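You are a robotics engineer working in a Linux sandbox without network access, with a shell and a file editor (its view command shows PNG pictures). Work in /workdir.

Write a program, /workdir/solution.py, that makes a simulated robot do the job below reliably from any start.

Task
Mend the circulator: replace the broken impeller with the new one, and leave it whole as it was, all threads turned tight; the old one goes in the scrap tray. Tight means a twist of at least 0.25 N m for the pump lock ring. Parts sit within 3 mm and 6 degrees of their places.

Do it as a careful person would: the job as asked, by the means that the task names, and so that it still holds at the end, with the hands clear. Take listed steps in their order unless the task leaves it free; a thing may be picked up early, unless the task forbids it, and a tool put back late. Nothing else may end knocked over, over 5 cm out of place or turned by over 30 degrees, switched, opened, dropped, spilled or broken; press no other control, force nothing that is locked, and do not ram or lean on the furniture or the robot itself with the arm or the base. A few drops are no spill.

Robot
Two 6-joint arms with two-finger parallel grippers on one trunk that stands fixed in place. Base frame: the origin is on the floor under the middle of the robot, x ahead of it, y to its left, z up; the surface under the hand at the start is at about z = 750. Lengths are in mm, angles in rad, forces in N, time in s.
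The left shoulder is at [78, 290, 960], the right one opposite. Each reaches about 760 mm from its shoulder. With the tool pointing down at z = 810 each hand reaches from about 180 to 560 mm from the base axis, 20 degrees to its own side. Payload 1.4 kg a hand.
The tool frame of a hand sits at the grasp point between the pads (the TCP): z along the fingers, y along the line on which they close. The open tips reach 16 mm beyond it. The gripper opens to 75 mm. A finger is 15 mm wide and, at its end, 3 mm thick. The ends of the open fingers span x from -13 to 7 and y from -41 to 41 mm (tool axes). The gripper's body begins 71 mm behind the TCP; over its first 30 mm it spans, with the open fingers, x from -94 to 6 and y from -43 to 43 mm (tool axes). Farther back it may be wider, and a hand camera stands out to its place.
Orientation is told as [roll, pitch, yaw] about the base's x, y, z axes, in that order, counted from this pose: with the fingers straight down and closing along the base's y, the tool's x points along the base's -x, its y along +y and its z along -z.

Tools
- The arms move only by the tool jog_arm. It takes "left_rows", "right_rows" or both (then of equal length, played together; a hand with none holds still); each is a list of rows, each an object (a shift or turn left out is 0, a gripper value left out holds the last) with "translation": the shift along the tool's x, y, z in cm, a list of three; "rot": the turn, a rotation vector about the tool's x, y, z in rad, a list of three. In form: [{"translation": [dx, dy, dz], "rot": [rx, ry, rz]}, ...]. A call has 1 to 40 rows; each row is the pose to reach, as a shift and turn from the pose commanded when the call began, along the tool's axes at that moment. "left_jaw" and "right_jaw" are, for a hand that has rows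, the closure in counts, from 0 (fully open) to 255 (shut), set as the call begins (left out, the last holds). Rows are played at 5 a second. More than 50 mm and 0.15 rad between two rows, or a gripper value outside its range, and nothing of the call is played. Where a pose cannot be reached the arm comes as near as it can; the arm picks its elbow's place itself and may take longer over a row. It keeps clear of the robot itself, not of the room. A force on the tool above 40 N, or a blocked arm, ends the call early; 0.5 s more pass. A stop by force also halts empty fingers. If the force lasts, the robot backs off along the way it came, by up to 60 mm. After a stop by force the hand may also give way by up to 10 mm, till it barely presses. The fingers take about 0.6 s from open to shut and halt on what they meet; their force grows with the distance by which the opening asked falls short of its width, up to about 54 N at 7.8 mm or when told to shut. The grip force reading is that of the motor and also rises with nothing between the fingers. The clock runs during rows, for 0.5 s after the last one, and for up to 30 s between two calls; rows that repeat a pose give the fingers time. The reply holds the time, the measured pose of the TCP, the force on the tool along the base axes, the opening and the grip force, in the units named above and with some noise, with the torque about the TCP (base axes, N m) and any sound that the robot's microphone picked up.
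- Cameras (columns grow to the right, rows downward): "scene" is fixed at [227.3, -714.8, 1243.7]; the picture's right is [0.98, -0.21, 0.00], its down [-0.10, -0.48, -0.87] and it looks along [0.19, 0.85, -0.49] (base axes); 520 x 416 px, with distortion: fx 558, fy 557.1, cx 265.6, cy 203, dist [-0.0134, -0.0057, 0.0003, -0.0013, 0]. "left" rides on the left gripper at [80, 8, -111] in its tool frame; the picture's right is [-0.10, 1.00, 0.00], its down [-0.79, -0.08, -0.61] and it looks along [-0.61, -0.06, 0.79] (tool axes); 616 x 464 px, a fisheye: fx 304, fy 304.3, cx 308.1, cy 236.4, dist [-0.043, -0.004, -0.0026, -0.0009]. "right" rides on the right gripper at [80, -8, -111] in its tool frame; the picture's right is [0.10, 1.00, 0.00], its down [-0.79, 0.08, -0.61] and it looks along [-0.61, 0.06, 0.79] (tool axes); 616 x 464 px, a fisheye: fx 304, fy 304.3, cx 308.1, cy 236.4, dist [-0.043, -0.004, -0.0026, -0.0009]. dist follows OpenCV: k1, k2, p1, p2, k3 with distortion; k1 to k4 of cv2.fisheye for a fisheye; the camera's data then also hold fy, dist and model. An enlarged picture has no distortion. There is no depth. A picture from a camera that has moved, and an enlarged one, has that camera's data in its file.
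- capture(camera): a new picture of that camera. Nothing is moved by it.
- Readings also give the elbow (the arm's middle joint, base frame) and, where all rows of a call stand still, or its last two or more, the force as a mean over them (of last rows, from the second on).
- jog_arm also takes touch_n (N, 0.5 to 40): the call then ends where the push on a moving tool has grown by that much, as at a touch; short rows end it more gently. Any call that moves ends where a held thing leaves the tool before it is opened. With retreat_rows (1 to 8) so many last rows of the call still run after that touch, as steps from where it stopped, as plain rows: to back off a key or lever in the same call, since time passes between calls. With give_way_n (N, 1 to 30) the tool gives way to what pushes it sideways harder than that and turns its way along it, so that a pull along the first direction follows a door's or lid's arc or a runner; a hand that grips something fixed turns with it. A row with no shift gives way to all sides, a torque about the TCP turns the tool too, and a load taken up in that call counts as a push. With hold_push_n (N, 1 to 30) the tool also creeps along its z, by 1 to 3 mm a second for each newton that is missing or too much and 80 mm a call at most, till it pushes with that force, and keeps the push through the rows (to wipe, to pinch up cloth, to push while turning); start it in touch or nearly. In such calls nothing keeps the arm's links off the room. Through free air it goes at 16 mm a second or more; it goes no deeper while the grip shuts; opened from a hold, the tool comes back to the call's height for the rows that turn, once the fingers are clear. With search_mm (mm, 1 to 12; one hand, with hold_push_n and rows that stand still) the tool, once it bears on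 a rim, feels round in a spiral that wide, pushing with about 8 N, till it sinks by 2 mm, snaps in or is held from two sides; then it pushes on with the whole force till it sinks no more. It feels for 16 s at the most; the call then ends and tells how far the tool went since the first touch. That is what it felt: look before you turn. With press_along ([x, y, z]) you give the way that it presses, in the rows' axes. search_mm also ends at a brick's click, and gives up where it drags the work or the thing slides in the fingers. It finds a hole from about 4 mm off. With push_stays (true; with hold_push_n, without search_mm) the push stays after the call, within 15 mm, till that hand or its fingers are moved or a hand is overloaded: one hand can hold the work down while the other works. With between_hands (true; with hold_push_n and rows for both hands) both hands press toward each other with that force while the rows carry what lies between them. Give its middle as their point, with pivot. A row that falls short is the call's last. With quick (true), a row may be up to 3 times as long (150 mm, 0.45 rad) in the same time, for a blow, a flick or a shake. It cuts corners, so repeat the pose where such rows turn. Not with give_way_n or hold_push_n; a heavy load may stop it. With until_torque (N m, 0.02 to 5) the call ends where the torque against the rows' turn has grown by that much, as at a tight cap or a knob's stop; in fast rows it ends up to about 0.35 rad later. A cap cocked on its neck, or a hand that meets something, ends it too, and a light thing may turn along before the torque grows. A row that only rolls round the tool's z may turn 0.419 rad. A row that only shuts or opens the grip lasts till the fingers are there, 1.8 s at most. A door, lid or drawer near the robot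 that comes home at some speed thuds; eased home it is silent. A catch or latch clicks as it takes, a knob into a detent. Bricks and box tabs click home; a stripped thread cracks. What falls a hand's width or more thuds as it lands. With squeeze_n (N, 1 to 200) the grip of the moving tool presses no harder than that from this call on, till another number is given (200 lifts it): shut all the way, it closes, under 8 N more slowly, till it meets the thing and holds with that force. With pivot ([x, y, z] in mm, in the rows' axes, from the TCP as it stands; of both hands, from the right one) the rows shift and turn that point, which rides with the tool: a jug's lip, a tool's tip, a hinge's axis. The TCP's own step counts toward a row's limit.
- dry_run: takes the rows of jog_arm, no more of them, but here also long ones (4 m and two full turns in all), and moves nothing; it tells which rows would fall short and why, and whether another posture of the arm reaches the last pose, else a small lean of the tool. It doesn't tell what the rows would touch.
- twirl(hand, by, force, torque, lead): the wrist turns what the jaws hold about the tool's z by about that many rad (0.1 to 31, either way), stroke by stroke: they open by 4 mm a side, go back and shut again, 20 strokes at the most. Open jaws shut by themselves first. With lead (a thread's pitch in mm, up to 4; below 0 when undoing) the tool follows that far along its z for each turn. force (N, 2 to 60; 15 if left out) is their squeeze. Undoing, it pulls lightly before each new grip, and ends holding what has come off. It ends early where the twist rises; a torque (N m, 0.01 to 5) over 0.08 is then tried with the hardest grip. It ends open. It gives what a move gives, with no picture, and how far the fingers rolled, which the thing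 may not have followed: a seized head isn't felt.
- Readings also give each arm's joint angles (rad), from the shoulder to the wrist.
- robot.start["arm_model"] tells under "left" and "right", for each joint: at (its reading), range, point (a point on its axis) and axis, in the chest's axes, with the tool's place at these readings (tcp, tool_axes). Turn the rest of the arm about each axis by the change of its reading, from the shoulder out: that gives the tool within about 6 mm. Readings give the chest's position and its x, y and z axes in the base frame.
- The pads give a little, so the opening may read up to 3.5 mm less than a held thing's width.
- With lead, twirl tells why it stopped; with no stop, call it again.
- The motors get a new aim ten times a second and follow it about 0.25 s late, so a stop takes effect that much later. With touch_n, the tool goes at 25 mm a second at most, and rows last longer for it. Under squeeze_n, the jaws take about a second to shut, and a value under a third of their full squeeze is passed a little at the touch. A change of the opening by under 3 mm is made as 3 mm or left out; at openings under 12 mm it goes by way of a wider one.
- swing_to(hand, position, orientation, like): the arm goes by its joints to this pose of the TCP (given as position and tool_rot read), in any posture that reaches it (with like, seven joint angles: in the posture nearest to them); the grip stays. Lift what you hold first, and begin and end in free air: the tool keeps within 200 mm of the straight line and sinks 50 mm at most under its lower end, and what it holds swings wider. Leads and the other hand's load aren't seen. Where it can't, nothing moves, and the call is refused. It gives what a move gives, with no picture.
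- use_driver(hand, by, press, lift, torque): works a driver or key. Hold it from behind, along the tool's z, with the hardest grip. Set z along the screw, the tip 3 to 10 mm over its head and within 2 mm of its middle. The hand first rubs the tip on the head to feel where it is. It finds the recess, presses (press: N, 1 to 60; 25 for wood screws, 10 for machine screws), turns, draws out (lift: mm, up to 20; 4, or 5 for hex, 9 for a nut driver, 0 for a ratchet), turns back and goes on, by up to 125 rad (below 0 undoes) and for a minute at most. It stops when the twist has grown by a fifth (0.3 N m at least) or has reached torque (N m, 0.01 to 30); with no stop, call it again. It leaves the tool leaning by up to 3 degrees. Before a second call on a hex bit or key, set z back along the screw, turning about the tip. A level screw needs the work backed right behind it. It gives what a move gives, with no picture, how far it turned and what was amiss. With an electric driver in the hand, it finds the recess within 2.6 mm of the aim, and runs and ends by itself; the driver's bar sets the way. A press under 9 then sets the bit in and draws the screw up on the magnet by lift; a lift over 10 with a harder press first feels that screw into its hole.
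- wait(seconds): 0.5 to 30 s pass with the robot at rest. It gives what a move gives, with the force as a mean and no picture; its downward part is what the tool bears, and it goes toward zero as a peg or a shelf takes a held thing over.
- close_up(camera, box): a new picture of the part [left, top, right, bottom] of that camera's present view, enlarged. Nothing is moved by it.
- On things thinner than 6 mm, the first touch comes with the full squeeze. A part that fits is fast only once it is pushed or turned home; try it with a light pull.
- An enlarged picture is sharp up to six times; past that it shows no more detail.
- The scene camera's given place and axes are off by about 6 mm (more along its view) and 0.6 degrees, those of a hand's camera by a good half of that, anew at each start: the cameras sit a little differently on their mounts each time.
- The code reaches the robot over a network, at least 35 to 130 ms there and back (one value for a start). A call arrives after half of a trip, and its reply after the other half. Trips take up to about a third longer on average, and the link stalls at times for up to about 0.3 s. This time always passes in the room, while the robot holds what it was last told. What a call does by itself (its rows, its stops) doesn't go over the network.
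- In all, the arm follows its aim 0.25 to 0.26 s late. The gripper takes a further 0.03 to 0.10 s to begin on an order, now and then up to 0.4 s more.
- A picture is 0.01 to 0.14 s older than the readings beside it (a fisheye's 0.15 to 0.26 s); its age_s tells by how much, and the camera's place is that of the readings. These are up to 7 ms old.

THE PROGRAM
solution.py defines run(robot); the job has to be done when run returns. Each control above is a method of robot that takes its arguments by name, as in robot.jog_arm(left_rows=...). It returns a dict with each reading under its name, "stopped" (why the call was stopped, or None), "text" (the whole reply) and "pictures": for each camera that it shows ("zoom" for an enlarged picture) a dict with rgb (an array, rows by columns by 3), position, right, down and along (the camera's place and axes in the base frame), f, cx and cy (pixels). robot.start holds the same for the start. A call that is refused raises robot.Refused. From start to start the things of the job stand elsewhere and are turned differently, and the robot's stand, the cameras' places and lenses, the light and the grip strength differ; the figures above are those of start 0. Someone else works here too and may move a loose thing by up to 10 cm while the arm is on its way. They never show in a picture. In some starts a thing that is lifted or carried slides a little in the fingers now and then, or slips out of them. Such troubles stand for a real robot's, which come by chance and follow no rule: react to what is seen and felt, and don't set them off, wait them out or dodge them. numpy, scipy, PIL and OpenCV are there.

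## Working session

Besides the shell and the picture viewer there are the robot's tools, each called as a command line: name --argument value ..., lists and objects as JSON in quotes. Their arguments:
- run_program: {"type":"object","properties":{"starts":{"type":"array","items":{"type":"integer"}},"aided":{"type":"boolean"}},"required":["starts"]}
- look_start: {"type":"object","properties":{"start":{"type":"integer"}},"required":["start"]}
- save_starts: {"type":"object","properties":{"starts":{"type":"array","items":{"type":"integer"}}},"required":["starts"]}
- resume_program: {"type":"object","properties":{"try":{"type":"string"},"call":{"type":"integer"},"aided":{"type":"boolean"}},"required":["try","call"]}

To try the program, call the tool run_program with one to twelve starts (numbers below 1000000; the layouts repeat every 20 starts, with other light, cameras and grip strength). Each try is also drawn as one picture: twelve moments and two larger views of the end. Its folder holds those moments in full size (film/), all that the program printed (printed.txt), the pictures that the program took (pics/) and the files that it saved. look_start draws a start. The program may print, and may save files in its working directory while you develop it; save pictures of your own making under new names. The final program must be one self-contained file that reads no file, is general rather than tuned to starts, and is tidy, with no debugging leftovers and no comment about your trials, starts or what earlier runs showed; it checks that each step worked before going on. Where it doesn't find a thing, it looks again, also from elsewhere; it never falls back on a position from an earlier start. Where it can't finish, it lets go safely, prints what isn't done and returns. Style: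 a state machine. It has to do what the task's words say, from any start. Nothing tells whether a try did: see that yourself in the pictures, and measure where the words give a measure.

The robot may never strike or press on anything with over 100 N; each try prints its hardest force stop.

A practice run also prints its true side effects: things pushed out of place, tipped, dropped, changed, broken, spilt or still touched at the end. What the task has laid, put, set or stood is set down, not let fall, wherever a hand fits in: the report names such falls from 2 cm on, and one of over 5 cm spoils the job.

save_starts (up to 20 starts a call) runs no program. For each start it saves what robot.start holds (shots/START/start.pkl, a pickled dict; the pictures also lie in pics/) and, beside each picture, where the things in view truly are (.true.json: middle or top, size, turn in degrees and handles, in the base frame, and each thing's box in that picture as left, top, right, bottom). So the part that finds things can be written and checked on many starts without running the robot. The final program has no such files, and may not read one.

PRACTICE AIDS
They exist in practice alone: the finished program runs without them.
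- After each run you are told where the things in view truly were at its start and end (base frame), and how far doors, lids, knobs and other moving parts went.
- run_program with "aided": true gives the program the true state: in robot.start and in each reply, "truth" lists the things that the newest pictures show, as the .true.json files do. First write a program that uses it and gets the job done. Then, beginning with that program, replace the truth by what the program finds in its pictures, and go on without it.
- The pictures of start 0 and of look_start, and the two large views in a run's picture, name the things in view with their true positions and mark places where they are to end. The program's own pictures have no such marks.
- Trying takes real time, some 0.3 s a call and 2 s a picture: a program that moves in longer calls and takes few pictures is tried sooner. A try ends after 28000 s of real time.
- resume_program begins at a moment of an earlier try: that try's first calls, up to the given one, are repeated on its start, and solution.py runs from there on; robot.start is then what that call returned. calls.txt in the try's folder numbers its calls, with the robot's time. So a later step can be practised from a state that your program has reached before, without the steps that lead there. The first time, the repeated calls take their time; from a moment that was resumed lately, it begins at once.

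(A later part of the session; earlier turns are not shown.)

```bash
cd /workdir; cat dev/p6*.py dev/p7*.py
```

```text
# ---------------------------------------------------------------- what is known of the bench

class Bench:
    """Keeps track of the things on the table, by the hands' pictures. The pump anchors all poses."""

    def __init__(self):
        self.pump, self.tray = make_pump(), make_tray()
        self.ring, self.cover = make_ring(), make_cover()
        self.old = make_impeller('old impeller', YELLOW)
        self.new = make_impeller('new impeller', LIGHT)
        self.things = [self.pump, self.tray, self.ring, self.cover, self.old, self.new]
        self.fitted = [self.old, self.cover, self.ring]
        self.tight = True
        self.bare = np.zeros(GRID.shape[:2], bool)

    def seat(self, part, height=0.0):
        return frame(self.pump.pose[:3, 3] + (part.seat + height) * UP)

    def astray(self, part):
        """How far the part is from its seat: sideways, upward and in tilt."""
        miss = part.pose[:3, 3] - self.seat(part)[:3, 3]
        return norm(miss[:2]), miss[2], angle_between(part.pose[:3, 2], UP)

    def in_order(self):
        """Whether all that is on the pump belongs there, and sits as it should."""
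        for part, proper in zip(self.fitted, (self.new, self.cover, self.ring)):
            aside, above, tilt = self.astray(part)
            if part is not proper or aside > 2.5 or tilt > 0.07 or above > 2 + THREAD * (part is self.ring):
                return False
        return True

    def wanted(self):
        """The part that goes on the pump next, if one does."""
        return (self.new, self.cover, self.ring, None)[len(self.fitted)] if self.in_order() else None

    def scrapped(self):
        if self.old.pose is None or self.tray.pose is None:
            return False
        return (np.abs(apply(inverse(self.tray.pose), self.old.pose[:3, 3])) < (62, 47, 30)).all()

    def undone(self):
        faults = [f'the {part.name} is not fitted' for part in (self.new, self.cover, self.ring) if part not in self.fitted]
        faults += ['the lock ring is not tight'] * (not self.tight)
        faults += ['the old impeller is not in the scrap tray'] * (not self.scrapped())
        return ', '.join(faults) or 'the work is not inspected'

    def tray_floor(self):
        return frame(apply(self.tray.pose, 4 * UP))

    def top(self):
        return TABLE + max([self.pump.size[2]] + [part.seat + part.size[2] for part in self.fitted])

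    def on_pump(self, part, pump):
        """Where a fitted part is if the pump has this pose."""
        return raised(pump, part.seat) if self.pump.pose is None else pump @ inverse(self.pump.pose) @ part.pose

    def screens(self, hand, view, thing=None, pose=None):
        """What may hide a thing at this pose: solids with their poses, all in the camera's frame."""
        to_camera = inverse(hand.camera(view))
        groups = [(gripper_solids(hand.gap), inverse(hand.mount))]
        for other in self.things:
            if other is thing or other is self.tray:
                continue
            if other is hand.held:
                groups.append((other.solids, inverse(hand.mount) @ hand.grasp))
            elif other in self.fitted and thing is self.pump:
                groups.append((other.solids, pose @ self.on_pump(other, np.eye(4))))
            elif other.pose is not None:
                groups.append((other.solids, to_camera @ other.pose))
        return groups

    def match(self, hand, view, thing, guesses, reach, slack):
        """The best fit of a thing near the guesses, which are poses in the camera's frame."""
        dev_view(self, hand, view, thing, guesses)  # dev
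        def screens(pose):
            return self.screens(hand, view, thing, pose)

        def refined(pose):
            fit = view.fit(thing.solids, pose, screens(pose), slack)
            if 0.4 < fit.share < 0.85:
                fit = view.fit(thing.solids, fit.pose, screens(fit.pose), slack)
            return fit.share * min(fit.count / 40, 1) * self.plausible(hand, view, thing, fit), fit

        ranked = sorted((view.shifted(thing.solids, guess, screens(guess), reach) for guess in guesses), key=first)
        merit, fit = max((refined(pose) for _, pose in ranked[-5:]), key=first, default=(0, None))
        dev_fit(view, thing, fit)  # dev
        return fit if merit > 0.6 else None

    def plausible(self, hand, view, thing, fit):
        """Whether the thing can be where the fit has it, unlike its likenesses on the leaflet."""
        pose = hand.camera(view) @ fit.pose
        if thing is hand.held or thing in self.fitted and norm((pose - self.seat(thing, 8))[:3, 3]) < 18:
            return True
        if any(norm((other.pose - pose)[:3, 3]) < 15 for other in (self.old, self.new)
               if isinstance(thing, Part) and other is not thing and other.pose is not None):
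            return False
        doubt = 1 if hand.anchored else 2
        return (abs(pose[2, 3] - TABLE - 4) < 20 * doubt and angle_between(pose[:3, 2], UP) < 0.13 * doubt
                and (thing is self.pump or pose[0, 3] < self.pump.pose[0, 3] + 170))

    def note(self, hand, view, thing, fit):
        pose = hand.camera(view) @ fit.pose
        if thing is self.pump:
            self.anchor(hand, view, pose)
        elif thing is self.tray:
            thing.pose = pose
        else:
            thing.pose = standing(pose[:3, 3], pose[:3, 2])
            if thing is hand.held:
                hand.grasp = hand.mount @ fit.pose
            elif thing in self.fitted[:1]:
                self.centre(thing, unit((pose - hand.camera(view))[:3, 3]))

    def centre(self, impeller, sight):
        """Slides it along the line of sight onto the shaft: in the housing it shows too little to tell its distance."""
        slide = (self.seat(impeller) - impeller.pose)[:2, 3] @ sight[:2] / (sight[:2] @ sight[:2])
        impeller.pose = frame(np.clip(slide, -9, 9) * sight) @ impeller.pose

    def anchor(self, hand, view, seen):
        """Corrects the hand's readings by where the pump is seen, unless it is the pump that has moved."""
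        camera, pump = hand.camera(view), self.pump
        level = turned(seen, aligning(seen[:3, 2], UP), (camera @ inverse(hand.mount))[:3, 3])
        level[2, 3] = TABLE
        if pump.pose is None or hand.anchored and (norm((level - pump.pose)[:3, 3]) > 20
                                                   or angle_between(level[:3, 0], pump.pose[:3, 0]) > 0.12):
            self.place_pump(level)
        hand.learn(view, pump.pose @ inverse(seen) @ camera)

    def place_pump(self, pump):
        dev('pump placed', pump[:3, 3], np.degrees(rotvec(pump[:3, :3])))  # dev
        for part in self.fitted:
            pose = self.on_pump(part, pump)
            part.pose = standing(pose[:3, 3], pose[:3, 2])
        self.pump.pose = pump

    def register(self, views):
        """Shifts and turns the pump so that both hands, by their views of it, are about where they are read."""
        read = np.array([hand.reading_at(view)[:3, 3] for hand, view in views.items()]) * [1, 1, 0]
        seen = read + np.array([hand.offset for hand in views]) * [1, 1, 0]
        turn = aligning(seen[1] - seen[0], read[1] - read[0])
        change = frame(read.mean(0) - turn @ seen.mean(0), turn)
        self.place_pump(change @ self.pump.pose)
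        for hand, view in views.items():
            hand.learn(view, change @ hand.camera(view))
            dev('registered', hand.side, hand.offset, np.degrees(rotvec(hand.twist)))  # dev

    def track(self, hand, view, thing):
        """Looks for a thing where it is expected; tells whether it is there."""
        for reach in (5, 20):
            if thing is hand.held:
                guesses = [inverse(hand.mount) @ hand.grasp @ frame(reach * slide * UP, rotation([0, reach * swing, 0]))
                           for slide in (-0.6, 0, 0.6) for swing in (-0.012, 0, 0.012)]
                slack = (3, 3, 3, 0.001, 0.03, 0.001)
            else:
                guess, slack = inverse(hand.camera(view)) @ thing.pose, (reach, 0.06)
                depths = (-0.8, 0, 0.8) if isinstance(thing, Part) else (0,)
                guesses = [frame(reach * depth * unit(guess[:3, 3])) @ guess for depth in depths]
            fit = self.match(hand, view, thing, guesses, reach, slack)
            if fit:
                self.note(hand, view, thing, fit)
                return True
        return False

    def spot(self, hand, view, thing):
        """Looks for a thing all over the table; tells whether it was found."""
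        camera = hand.camera(view)
        colour, patch, radius = thing.beacon
        tones, shown = view.from_above(camera, TABLE + patch[2])
        tone = tones[..., colour]
        blobs = cv2.GaussianBlur(tone, (0, 0), 0.5 * radius / CELL) - cv2.GaussianBlur(tone, (0, 0), radius / CELL)
        peaks = shown & (blobs == cv2.dilate(blobs, np.ones((9, 9))))
        places = GRID[peaks][np.argsort(-blobs[peaks])] + (TABLE + patch[2]) * UP
        if isinstance(thing, Part):
            places, yaws = places[:25], [0.0]
        else:
            places, yaws = places[:5], np.arange(0, 2 * np.pi, np.pi / 14)
        guesses = [inverse(camera) @ frame(place, rotation(yaw * UP)) @ frame(-np.array(patch))
                   for place in places for yaw in yaws]
        fit = self.match(hand, view, thing, guesses, 14, (10, 0.05) if hand.anchored else (30, 0.1))
        if fit:
            self.note(hand, view, thing, fit)
        return bool(fit)

    def find(self, hand, view, thing):
        return self.track(hand, view, thing) or thing is not hand.held and self.spot(hand, view, thing)

    def map_table(self, hand, view):
        """Notes which cells of the grid show nothing but the table's top."""
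        camera = hand.camera(view)
        tones, shown = view.from_above(camera, TABLE)
        points = apply(inverse(camera), GRID.reshape(-1, 3) + TABLE * UP)
        seen = shown & ~hidden(points, self.screens(hand, view)).reshape(shown.shape)
        seen = cv2.erode(seen.astype(np.uint8), np.ones((5, 5))) > 0
        if seen.sum() < 200:
            return
        light = tones[..., LIGHT]
        table = np.median(tones[seen & (light >= np.percentile(light[seen], 70))], axis=0)
        change = tones - table
        smooth = np.hypot(*np.gradient(light)) < 0.3
        plain = smooth & (change[..., LIGHT] > -3.5) & (np.abs(change[..., [BLUE, RED]]).max(-1) < 0.6)
        self.bare = np.where(seen, plain, self.bare)

    def room(self, part):
        """For each cell, how far the bare table reaches around it, leaving out the part itself."""
        _, labels = cv2.connectedComponents(self.bare.astype(np.uint8), connectivity=4)
        beside_pump = self.bare & (norm(GRID[..., :2] - self.pump.pose[:2, 3]) < 130)
        room = CELL * cv2.distanceTransform(np.pad(np.isin(labels, labels[beside_pump]), 1).astype(np.uint8),
                                            cv2.DIST_L2, 5)[1:-1, 1:-1]
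        for other in (self.ring, self.cover, self.old, self.new):
            if other is not part and other.pose is not None:
                room = np.minimum(room, norm(GRID[..., :2] - other.pose[:2, 3]) - other.size[0] / 2)
        return room

    def room_at(self, part, place):
        return self.room(part).flat[norm(GRID[..., :2] - place[:2, 3]).argmin()]
# ---------------------------------------------------------------- how to hold and where to put

LEANS = (0.1, 0.2, 0.3, 0.4, 0.5)
YAWS = np.linspace(-1.3, 1.3, 27)
HULL = np.array([(x, y, -71) for x in (-94, -45, 6) for y in (-43, 0, 43)]
                + [(x, y, -90) for x in (55, 105) for y in (-25, 25)])
EASY = 0.3
AMPLE = 45


def tool_for(place, yaw, grasp):
    """The tool's pose at which a part with this pose in the tool's frame stands at a place."""
    axes = aligning(tool_axes(yaw) @ grasp[:3, 2], UP) @ tool_axes(yaw)
    return place @ frame(-axes @ grasp[:3, 3], axes)


class Planner:
    """Chooses hands, postures and parking places."""

    def __init__(self, bench, hands):
        self.bench, self.hands = bench, hands

    def aloft(self, pose):
        """The pose raised to where the hand and its load pass over everything."""
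        return raised(pose, max(0, self.bench.top() + 50 - pose[2, 3]))

    def ease(self, hand, place, grasp, yaws=YAWS):
        """For each yaw, the margin to the joints' stops (rad), the pump and the resting hand (dm)."""
        margins = []
        for yaw in yaws:
            pose = tool_for(place, yaw, grasp)
            hull = apply(pose, HULL) - self.bench.pump.pose[:3, 3]
            to_pump = np.maximum(norm(hull[:, :2]) - 70, hull[:, 2] - 110).min()
            to_hand = min(norm((pose - other.rest)[:2, 3]) for other in self.hands if other is not hand) - 150
            margins.append(min(hand.leeway(pose), hand.leeway(self.aloft(pose)), to_pump / 100, to_hand / 100, EASY))
        return np.array(margins)

    def yaw(self, hand, place, grasp):
        return YAWS[np.argmax(self.ease(hand, place, grasp) - 0.1 * np.abs(YAWS))]

    def sweep(self, hand, place, grasp):
        """The ends of the widest turn that the hand can make about a place."""
        margins = self.ease(hand, place, grasp)
        free = margins >= min(0.15, margins.max() - 0.05)
        runs = np.cumsum(~free)
        turn = YAWS[free & (runs == np.bincount(runs[free]).argmax())]
        return turn[0], turn[-1]

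    def grip(self, part, places, preferred):
        """The hand and the lean that suit all the places best."""
        def merit(option):
            hand, lean = option
            grasp = part.grasp(lean)
            margin = min(self.ease(hand, place, grasp).max() for place in places)
            turn = np.ptp(self.sweep(hand, self.bench.seat(part), grasp)) if part is self.bench.ring else 0
            return margin + 0.1 * turn - 0.2 * abs(lean - 0.2) + 0.04 * (hand is preferred)

        return max(((hand, lean) for hand in self.hands for lean in LEANS), key=merit)

    def parking(self, hand):
        """A bare place on the near side of the table for what the hand holds, or None."""
        part, options = hand.held, []
        room, points = self.bench.room(part)[::3, ::3], GRID[::3, ::3] + TABLE * UP
        away = points - self.bench.pump.pose[:3, 3]
        merits = np.minimum(room, 65) / 100 - norm(away) / 1500 - 0.4 * (room < AMPLE)
        usable = (room >= part.size[0] / 2 + 8) & (away[..., 0] < 40)
        for merit, point in zip(merits[usable], points[usable]):
            margin = self.ease(hand, frame(point), hand.grasp, YAWS[1::3]).max()
            if margin > 0.08:
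                options.append((2 * margin + merit, frame(point)))
        return max(options, key=first, default=(0, None))[1]
```

```bash
cd /workdir; cat dev/p8*.py
```

```text
# ---------------------------------------------------------------- the job

LOOKOUTS = ((300, 140, 1000, 0, 0.35), (260, 240, 960, 0.3, 0.3), (330, 50, 960, -0.3, 0.3), (210, 120, 960, 0, 0.1))
THREAD = 7.6
TIGHT = 0.55
State = Enum('State', 'SURVEY CHOOSE UNSCREW TAKE PARK SCRAP FIT SCREW_DOWN TIGHTEN INSPECT RECOVER DONE')


class Job:
    """A state machine. Each state's method does one step, checks it and returns the next state."""

    def __init__(self, robot):
        self.robot, self.bench = robot, Bench()
        self.hands = [Hand(robot, 'left'), Hand(robot, 'right')]
        self.planner = Planner(self.bench, self.hands)
        self.hand, self.part, self.lean = self.hands[0], None, LEANS[1]
        self.surveyed = False

    def run(self, state=State.SURVEY):
        visits = Counter()
        while state is not State.DONE:
            dev_state(self, state)  # dev
            visits[state] += 1
            if visits[state] > PATIENCE.get(state, 16):
                return self.give_up(f'{state.name} was tried too often')
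            try:
                state = getattr(self, state.name.lower())()
            except (Trouble, self.robot.Refused) as trouble:
                print(f'{state.name}: {trouble}')
                dev('TROUBLE', trouble)  # dev
                state = State.RECOVER
        print('The circulator has its new impeller and is tight; the old one is in the scrap tray.')

    # ---- states

    def survey(self):
        bench = self.bench
        bench.pump.pose = None
        for hand in self.hands:
            hand.forget()
        views = {hand: self.sight_pump(hand) for hand in reversed(self.hands)}
        bench.register(views)
        if any(norm(hand.offset) > 25 or norm(rotvec(hand.twist)) > 0.16 for hand in self.hands):
            raise Trouble('the hands do not see the pump in the same place')
        for hand, view in views.items():
            for thing in (bench.tray, bench.new):
                if thing.pose is None:
                    bench.spot(hand, view, thing)
            bench.map_table(hand, hand.lens)
            bench.map_table(hand, view)
        self.surveyed = True
        return State.CHOOSE

    def choose(self):
        bench, held = self.bench, self.hand.held
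        if held:
            return State.SCRAP if held is bench.old else State.FIT if held is bench.wanted() else State.PARK
        if not bench.in_order():
            self.part = bench.fitted[-1]
            return State.UNSCREW if self.part is bench.ring else State.TAKE
        self.part = bench.wanted() if bench.scrapped() else bench.old
        if self.part:
            return State.TAKE
        return State.INSPECT if bench.tight else State.SCREW_DOWN

    def unscrew(self):
        bench, ring = self.bench, self.bench.ring
        bench.tight = False
        self.visit(ring, [bench.seat(ring)])
        low, high = self.planner.sweep(self.hand, bench.seat(ring), ring.grasp(self.lean))
        self.come_down(ring, low)
        for _ in range(int(30 / (high - low))):
            height = bench.astray(ring)[1]
            self.grip(ring)
            self.turn(high - low)
            if height + (high - low) * PITCH > THREAD + 0.3 and self.lift():
                return State.CHOOSE
            self.swing_back(low)
        raise Trouble('the lock ring does not come off')

    def take(self):
        bench, part = self.bench, self.part
        if part not in bench.fitted:
            self.locate(part)
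        if part is bench.old:
            self.locate(bench.tray)
        yaw = self.visit(part, [part.pose, bench.tray.pose if part is bench.old else bench.seat(part)])
        self.come_down(part, yaw)
        self.grip(part)
        if not self.lift():
            self.release()
            raise Trouble(f'the {part.name} is stuck')
        return State.CHOOSE

    def park(self):
        bench, hand = self.bench, self.hand
        for lookout in LOOKOUTS:
            place = self.planner.parking(hand)
            if place is None:
                self.travel(hand.posture(*lookout))
                bench.map_table(hand, hand.picture())
                continue
            yaw, room = self.planner.yaw(hand, place, hand.grasp), bench.room_at(hand.held, place)
            self.travel(tool_for(place, yaw, hand.grasp))
            bench.map_table(hand, hand.picture())
            if bench.room_at(hand.held, place) >= min(room - CELL, AMPLE):
                self.set_down(place, yaw)
                return State.CHOOSE
        raise Trouble(f'no place is free for the {hand.held.name}')

    def scrap(self):
        bench, hand = self.bench, self.hand
        self.locate(bench.tray)
        yaw = self.planner.yaw(hand, bench.tray_floor(), hand.grasp)
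        self.hover(bench.tray, lambda: tool_for(bench.tray_floor(), yaw, hand.grasp))
        self.set_down(bench.tray_floor(), yaw)
        return State.CHOOSE

    def fit(self):
        bench, hand, part = self.bench, self.hand, self.hand.held
        if part is bench.ring:
            low, yaw = self.planner.sweep(hand, bench.seat(part), hand.grasp)
        else:
            yaw = self.planner.yaw(hand, bench.seat(part), hand.grasp)
        rest = THREAD if part is bench.ring else 0

        def aim(height=part.entry - part.seat):
            return tool_for(bench.seat(part, height), yaw, hand.grasp)

        self.hover(part, aim)
        self.descend(part, aim, (18, 9))
        self.line_up(part, aim)
        for attempt in range(6):
            self.lower(aim(rest))
            self.look(part)
            aside, above, _ = bench.astray(part)
            if above < rest + 2.5:
                break
            if above < part.entry - part.seat - 3:
                self.move(aim(above))
            elif aside > 0.7 and attempt < 2 or aside > 2.5:
                self.move(raised(hand.pose, 8))
                self.line_up(part, aim)
            else:
                hand.feel_in()
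                hand.relax()
        else:
            raise Trouble(f'the {part.name} does not go home')
        if part is bench.ring:
            self.turn(low - yaw, sink=6, until_torque=0.3)
        bench.fitted.append(part)
        self.release()
        self.withdraw(part)
        return State.CHOOSE

    def screw_down(self):
        bench, ring = self.bench, self.bench.ring
        self.visit(ring, [bench.seat(ring)])
        low, high = self.planner.sweep(self.hand, bench.seat(ring), ring.grasp(self.lean))
        self.come_down(ring, high)
        for _ in range(int(30 / (high - low))):
            near_seat = bench.astray(ring)[1] < (high - low) * PITCH + 0.6
            self.grip(ring)
            if self.turn(low - high, 0.06 if near_seat else 0.14, 3, until_torque=0.3):
                self.swing_back((low + high) / 2)
                return State.TIGHTEN
            self.swing_back(high)
        raise Trouble('the lock ring does not screw down')

    def tighten(self):
        bench, hand, ring = self.bench, self.hand, self.bench.ring
        if bench.astray(ring)[1] > 1.2:
            print('The lock ring binds above its seat.')
            return State.UNSCREW
        self.grip(ring)
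        twists = [0.0]
        while twists[-1] < TIGHT and len(twists) < 20 and sum(twist > 0.35 for twist in twists) < 5:
            self.turn(-0.04, 0.02)
            twists.append(hand.sense('torque')[2])
        bench.tight = twists[-1] > 0.4
        dev('twists', twists)  # dev
        self.release()
        self.withdraw(ring)
        return State.CHOOSE

    def inspect(self):
        bench = self.bench
        self.look(bench.ring)
        bench.tight = abs(bench.astray(bench.ring)[1]) < 1.2
        self.locate(bench.old)
        self.visit(bench.old, [bench.old.pose])
        self.look(bench.tray)
        if not (bench.in_order() and bench.tight and bench.scrapped()):
            return State.CHOOSE
        self.employ(None)
        return State.DONE

    def recover(self):
        bench, hand = self.bench, self.hand
        if not self.surveyed:
            return State.SURVEY
        hand.relax()
        if hand.held and (hand.held in bench.fitted or not hand.holds()):
            self.release()
        hand.move(self.planner.aloft(hand.pose), stride=10)
        if bench.fitted and not hand.held:
            self.visit(bench.fitted[-1], [bench.seat(bench.fitted[-1])])
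        return State.CHOOSE

    def give_up(self, reason):
        print(f'Not finished, because {reason}: {self.bench.undone()}.')
        try:
            if self.hand.held:
                self.park()
            self.employ(None)
        except (Trouble, self.robot.Refused) as trouble:
            print(f'The hands are not clear: {trouble}.')

    # ---- finding

    def lookouts(self):
        """The hand's whole views from one lookout after the other."""
        for lookout in LOOKOUTS:
            self.travel(self.hand.posture(*lookout))
            yield self.hand.picture()

    def sight_pump(self, hand):
        """Brings the hand to a lookout from which it sees the pump, and returns that view."""
        self.employ(hand)
        for view in self.lookouts():
            if not hand.calibrated:
                hand.calibrate(view)
            if hand.calibrated and self.bench.spot(hand, view, self.bench.pump):
                return view
        raise Trouble(f'the {hand.side} camera does not show the pump and the fingers')

    def locate(self, thing):
        """Searches the table with either hand for a thing whose place is not known."""
        bench = self.bench
        if thing.pose is not None:
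            return
        for hand in [self.hand] + [hand for hand in self.hands if hand is not self.hand and not self.hand.held]:
            self.employ(hand)
            for view in self.lookouts():
                bench.find(hand, view, bench.pump)
                if bench.spot(hand, view, thing):
                    return
        raise Trouble(f'the {thing.name} is not to be found')

    def look(self, thing):
        """Takes a close look at a thing, and at the pump if that is near it."""
        bench, hand = self.bench, self.hand
        if hand.held:
            hand.held.pose = hand.pose @ hand.grasp
        things = [bench.pump, thing] if norm((thing.pose - bench.pump.pose)[:2, 3]) < 90 else [thing]
        things = [each for each in things if each is not hand.held]
        view = hand.picture(np.vstack([each.corners() for each in things]))
        missed = [each for each in things if not bench.track(hand, view, each)]
        if missed:
            view = hand.picture()
            missed = [each for each in missed if not bench.find(hand, view, each)]
        if thing is hand.held:
            thing.pose = hand.pose @ hand.grasp
            bench.track(hand, hand.picture(thing.corners()), thing)
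        dev('look', thing.name, 'from pump', (thing.pose - bench.pump.pose)[:3, 3], 'tilt', np.degrees(thing.pose[:2, 2]), 'in tool', (inverse(hand.pose) @ thing.pose)[:3, 3], 'error', hand.offset, np.degrees(rotvec(hand.twist))); dev_show()  # dev
        if missed:
            if missed[0] not in (bench.pump, *bench.fitted):
                missed[0].pose = None
            raise Trouble(f'the {missed[0].name} is not where it was')

    # ---- moving

    def employ(self, hand):
        """Sends the hand at work to rest, unless it is the one asked for."""
        if hand is not self.hand:
            self.travel(self.hand.rest)
            self.hand = hand or self.hand

    def move(self, *targets, **options):
        if self.hand.move(*targets, **options):
            raise Trouble(f'the {self.hand.side} hand was stopped: {self.hand.reply["stopped"]}')
        if self.hand.held and not self.hand.holds():
            raise Trouble(f'the {self.hand.held.name} has slipped')
        if norm((targets[-1] - self.hand.pose)[:3, 3]) > 25:
            raise Trouble(f'the {self.hand.side} hand falls short')

    def travel(self, target):
        """Rises and crosses the table, to end above the target."""
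        self.move(self.planner.aloft(self.hand.pose), self.planner.aloft(target))

    def hover(self, thing, aim):
        """Goes above aim(), until a look at the thing bears that place out."""
        for _ in range(3):
            self.travel(aim())
            self.look(thing)
            if norm((aim() - self.hand.pose)[:2, 3]) < 15:
                return
        raise Trouble(f'the hand does not get above the {thing.name}')

    def visit(self, part, places):
        """Brings the hand that suits these places above the part and returns its yaw."""
        hand, self.lean = self.planner.grip(part, places, self.hand)
        self.employ(hand)
        yaw = self.planner.yaw(hand, part.pose, part.grasp(self.lean))
        dev('plan', hand.side, self.lean, yaw)  # dev
        if abs(hand.gap - part.opening) > 3:
            hand.set_gap(part.opening)
        self.hover(part, lambda: self.hold(part, yaw))
        return yaw

    def hold(self, part, yaw):
        return tool_for(part.pose, yaw, part.grasp(self.lean))

    def descend(self, part, aim, heights):
        """Sinks to these heights over aim(), with a look at the part from each."""
        for height in heights:
            self.move(raised(aim(), height + 4), stride=15)
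            self.move(raised(aim(), height))
            self.look(part)
            if norm((aim() - self.hand.pose)[:2, 3]) > 12:
                raise Trouble(f'the {part.name} has moved')

    def come_down(self, part, yaw):
        """Brings the open fingers around the part."""
        self.travel(self.hold(part, yaw))
        self.descend(part, lambda: self.hold(part, yaw), (34, 16))
        self.straddle(self.hold(part, yaw))

    def straddle(self, target):
        for height in (8, 3.5, 0.5):
            self.move(raised(target, height))
        self.hand.settle(target, 2.2)

    def line_up(self, part, aim):
        """Brings the held part to just above aim(), true to within a part of a millimetre."""
        for height in np.linspace(6, 2, 5):
            self.move(raised(aim(), height))
            if height < 5 and norm((aim() - self.hand.pose)[:2, 3]) < 0.6:
                self.look(part)
                if norm((aim() - self.hand.pose)[:2, 3]) < 0.8:
                    break

    def lower(self, target):
        """Sinks straight down until the load bears, at the target's height or near it."""
        hand = self.hand
        for _ in range(4):
            before = hand.pose
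            hand.move(raised(before, min(target[2, 3] - before[2, 3], 0) - 10), stride=3, touch_n=4)
            if before[2, 3] - hand.pose[2, 3] < 1.5:
                break

    def set_down(self, place, yaw):
        hand, part = self.hand, self.hand.held
        self.move(raised(tool_for(place, yaw, hand.grasp), 20), stride=15)
        self.lower(tool_for(place, yaw, hand.grasp))
        if (hand.pose @ hand.grasp)[2, 3] > place[2, 3] + 12:
            raise Trouble(f'something lies under the {part.name}')
        self.release()
        self.withdraw(part)

    def withdraw(self, part):
        self.move(raised(self.hand.pose, 30), self.planner.aloft(raised(self.hand.pose, 30)), stride=12)
        self.look(part)

    # ---- holding

    def grip(self, part):
        hand = self.hand
        hand.set_gap(0, part.squeeze)
        hand.held, hand.grasp = part, part.grasp(self.lean)
        if not hand.holds():
            self.release()
            raise Trouble(f'the fingers have missed the {part.name}')

    def release(self):
        hand, part = self.hand, self.hand.held
        part.pose = standing((hand.pose @ hand.grasp)[:3, 3])
        hand.set_gap(part.opening)
        hand.held = None

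    def lift(self):
        """Draws the held part straight up; tells whether it has come."""
        bench, hand, part = self.bench, self.hand, self.hand.held
        if part in bench.fitted:
            start = hand.pose
            if hand.move(raised(start, 24), stride=3, touch_n=12) and hand.holds():
                hand.move(start)
                return False
            bench.fitted.remove(part)
        self.move(self.planner.aloft(raised(hand.pose, 10)), stride=12)
        return True

    def turn(self, angle, step=0.14, sink=0.0, **options):
        """Turns the hand about the pump's axis, following the thread; tells whether it was stopped."""
        start, count = raised(self.hand.pose, -sink), int(abs(angle) / step) + 1
        return self.hand.play([raised(turned(start, rotation(part * UP), self.bench.pump.pose[:3, 3]), part * PITCH)
                               for part in angle * np.arange(1, count + 1) / count], **options)

    def swing_back(self, yaw):
        """Lets go of the ring and brings the open fingers around it at this yaw."""
        ring = self.bench.ring
        self.release()
        self.move(raised(self.hand.pose, 26), raised(self.hold(ring, yaw), 24), stride=13)
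        self.descend(ring, lambda: self.hold(ring, yaw), (14,))
        self.straddle(self.hold(ring, yaw))


PATIENCE = {State.CHOOSE: 60, State.SURVEY: 3}


def run(robot):
    Job(robot).run()
```

```bash
cd /workdir; python3 /tmp/events.py 021; cat /tmp/lg.sh; grep -n "==" runs/021_start46/log.txt | tail -12; cat runs/021_start46/printed.txt | head -30
```

```text
===== 021_start29
   #177 SCRAP old impeller  moved broken [ 367. -221.  872.] [ 370. -229.  768.] tilt 0
   TAKE lock ring call #299 t460 r 13  at [330.7 -40.8 865.9] miss [  0.7   0.6 -42.1] [0.  0.4 0. ] F [1.5, 1.8, -0.2] T [0.01, -0.01, -0.01] gap 0.0 lee 0.73 stopped in row 9 (right hand): the held thing left the tool; the commanded pose is now the measured one
   #299 TAKE lock ring call TROUBLE the right hand was stopped: stopped in row 9 (right hand): the held thing left the tool; the commanded pose is now the measured one
   #447 TIGHTEN None call 4 twists [0.0, 0.22, 0.32, 0.52, 0.6]
===== 021_start30
   #150 SCRAP old impeller  moved broken [353. -92. 872.] [361. -98. 768.] tilt 0
   #289 SCREW_DOWN None cal TROUBLE the lock ring has moved
   #311 SCREW_DOWN None cal TROUBLE the lock ring has moved
   #333 SCREW_DOWN None cal TROUBLE the lock ring has moved
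   #355 SCREW_DOWN None cal TROUBLE the lock ring has moved
   #377 SCREW_DOWN None cal TROUBLE the lock ring has moved
   #425 TIGHTEN None call 4 twists [0.0, 0.04, 0.02, 0.03, 0.03, 0.04, 0.02, 0.04, 0.01, 0.05, 0.01, 0.01, 0.04, 0.04, 0.03, 0.07, 0.12, 0.15, 0.2, 0.24]
   #456 TIGHTEN None call 4 twists [0.0, 0.25, 0.36, 0.48, 0.61]
===== 021_start31
   #158 SCRAP old impeller  moved broken [ 435. -184.  870.] [ 441. -194.  768.] tilt 0
   #392 TIGHTEN None call 3 twists [0.0, 0.27, 0.36, 0.45, 0.6]
===== 021_start32
   #161 SCRAP old impeller  moved broken [ 379. -185.  871.] [ 380. -185.  768.] tilt 0
   #196 FIT new impeller ca slide [-2.  -0.3  0.7]
   #394 TIGHTEN None call 3 twists [0.0, 0.18, 0.36, 0.41, 0.55]
===== 021_start33
   #173 SCRAP old impeller  moved broken [ 439. -131.  875.] [ 443. -133.  768.] tilt 0
   #181 TAKE new impeller c moved new [437. 243. 772.] [428. 215. 772.] tilt 0
   #181 TAKE new impeller c TROUBLE the new impeller has moved
   #186 TAKE new impeller c TROUBLE the new impeller is not where it was
   #422 TIGHTEN None call 4 twists [0.0, 0.23, 0.35, 0.41, 0.54, 0.67]
===== 021_start34
   #150 SCRAP old impeller  moved broken [ 461. -151.  875.] [ 470. -148.  768.] tilt 0
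   #379 TIGHTEN None call 3 twists [0.0, 0.23, 0.35, 0.4, 0.58]
===== 021_start36
   #159 SCRAP old impeller  moved broken [ 451. -180.  873.] [ 439. -177.  768.] tilt 0
   #367 TIGHTEN None call 3 twists [0.0, 0.22, 0.39, 0.55]
===== 021_start37
   #171 SCRAP old impeller  moved broken [ 362. -243.  872.] [ 361. -237.  768.] tilt 0
   #428 TIGHTEN None call 4 twists [0.0, 0.18, 0.33, 0.39, 0.52, 0.69]
===== 021_start38
   #149 SCRAP old impeller  moved broken [ 424. -176.  871.] [ 416. -177.  768.] tilt 0
   #359 TIGHTEN None call 3 twists [0.0, 0.24, 0.36, 0.44, 0.54, 0.66]
===== 021_start39
   #159 SCRAP old impeller  moved broken [ 453. -229.  870.] [ 462. -229.  768.] tilt 0
   #381 TIGHTEN None call 3 twists [0.0, 0.23, 0.33, 0.45, 0.47, 0.58]
===== 021_start41
   #149 SCRAP old impeller  moved broken [414. -70. 873.] [417. -73. 768.] tilt 0
   #376 TIGHTEN None call 3 twists [0.0, 0.28, 0.31, 0.43, 0.55]
===== 021_start46
   #150 SCRAP old impeller  moved broken [ 305. -175.  868.] [ 318. -186.  869.] tilt 2
   #156 SCRAP old impeller  moved broken [ 318. -186.  869.] [ 320. -189.  768.] tilt 0
   #209 FIT new impeller ca slide [ 0.  -0.6 -3.1]
   #213 FIT new impeller ca slide [ 1.8  0.4 -2.8]
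   #217 FIT new impeller ca slide [-1.5  0.3  5.1]
   #409 SCREW_DOWN None cal pump placed [416.07  21.39 750.  ] [  -0.     -0.   -111.11]
   #409 SCREW_DOWN None cal moved motor [422.   2. 792.] [411.  17. 792.] tilt 0
   #409 SCREW_DOWN None cal moved new [423.   2. 828.] [411.  17. 828.] tilt 0
   #409 SCREW_DOWN None cal moved cover [423.   2. 841.] [412.  17. 841.] tilt 0
   #409 SCREW_DOWN None cal moved ring [422.   2. 829.] [411.  17. 828.] tilt 0
   #427 TIGHTEN None call 4 twists [0.0, 0.32, 0.44, 0.55]
#!/bin/bash
# lg.sh run from to
sed -n "$2,$3p" /workdir/runs/$1/log.txt | python3 -c "
import sys,re,ast
for l in sys.stdin:
    l=l.rstrip()
    if l.strip().startswith('truth'):
        t=ast.literal_eval(l.strip()[6:]); l='      T '+' '.join('%s %s y%d t%d'%(n,[int(x) for x in c],y,ti) for n,c,y,ti in t if n in '${4:-motor new cover ring}'.split())
    l=re.sub(r'stopped in row (\d+) \(\w+ hand\): ',r'STOP\1 ',l).replace('the force on the tool changed by as much as was asked; the commanded pose now lies on the row\'s line, as far along as the tool got','touch')
    print(l[:260])
"
338:== TAKE cover call 222 t359
362:== CHOOSE cover call 238 t386
363:== FIT cover call 238 t386
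398:== CHOOSE cover call 261 t410
399:== TAKE lock ring call 261 t410
422:== CHOOSE lock ring call 276 t432
423:== FIT lock ring call 276 t432
498:== CHOOSE lock ring call 329 t508
499:== SCREW_DOWN None call 329 t508
630:== TIGHTEN None call 423 t669
642:== CHOOSE None call 430 t678
643:== INSPECT None call 430 t678
The circulator has its new impeller and is tight; the old one is in the scrap tray.
```

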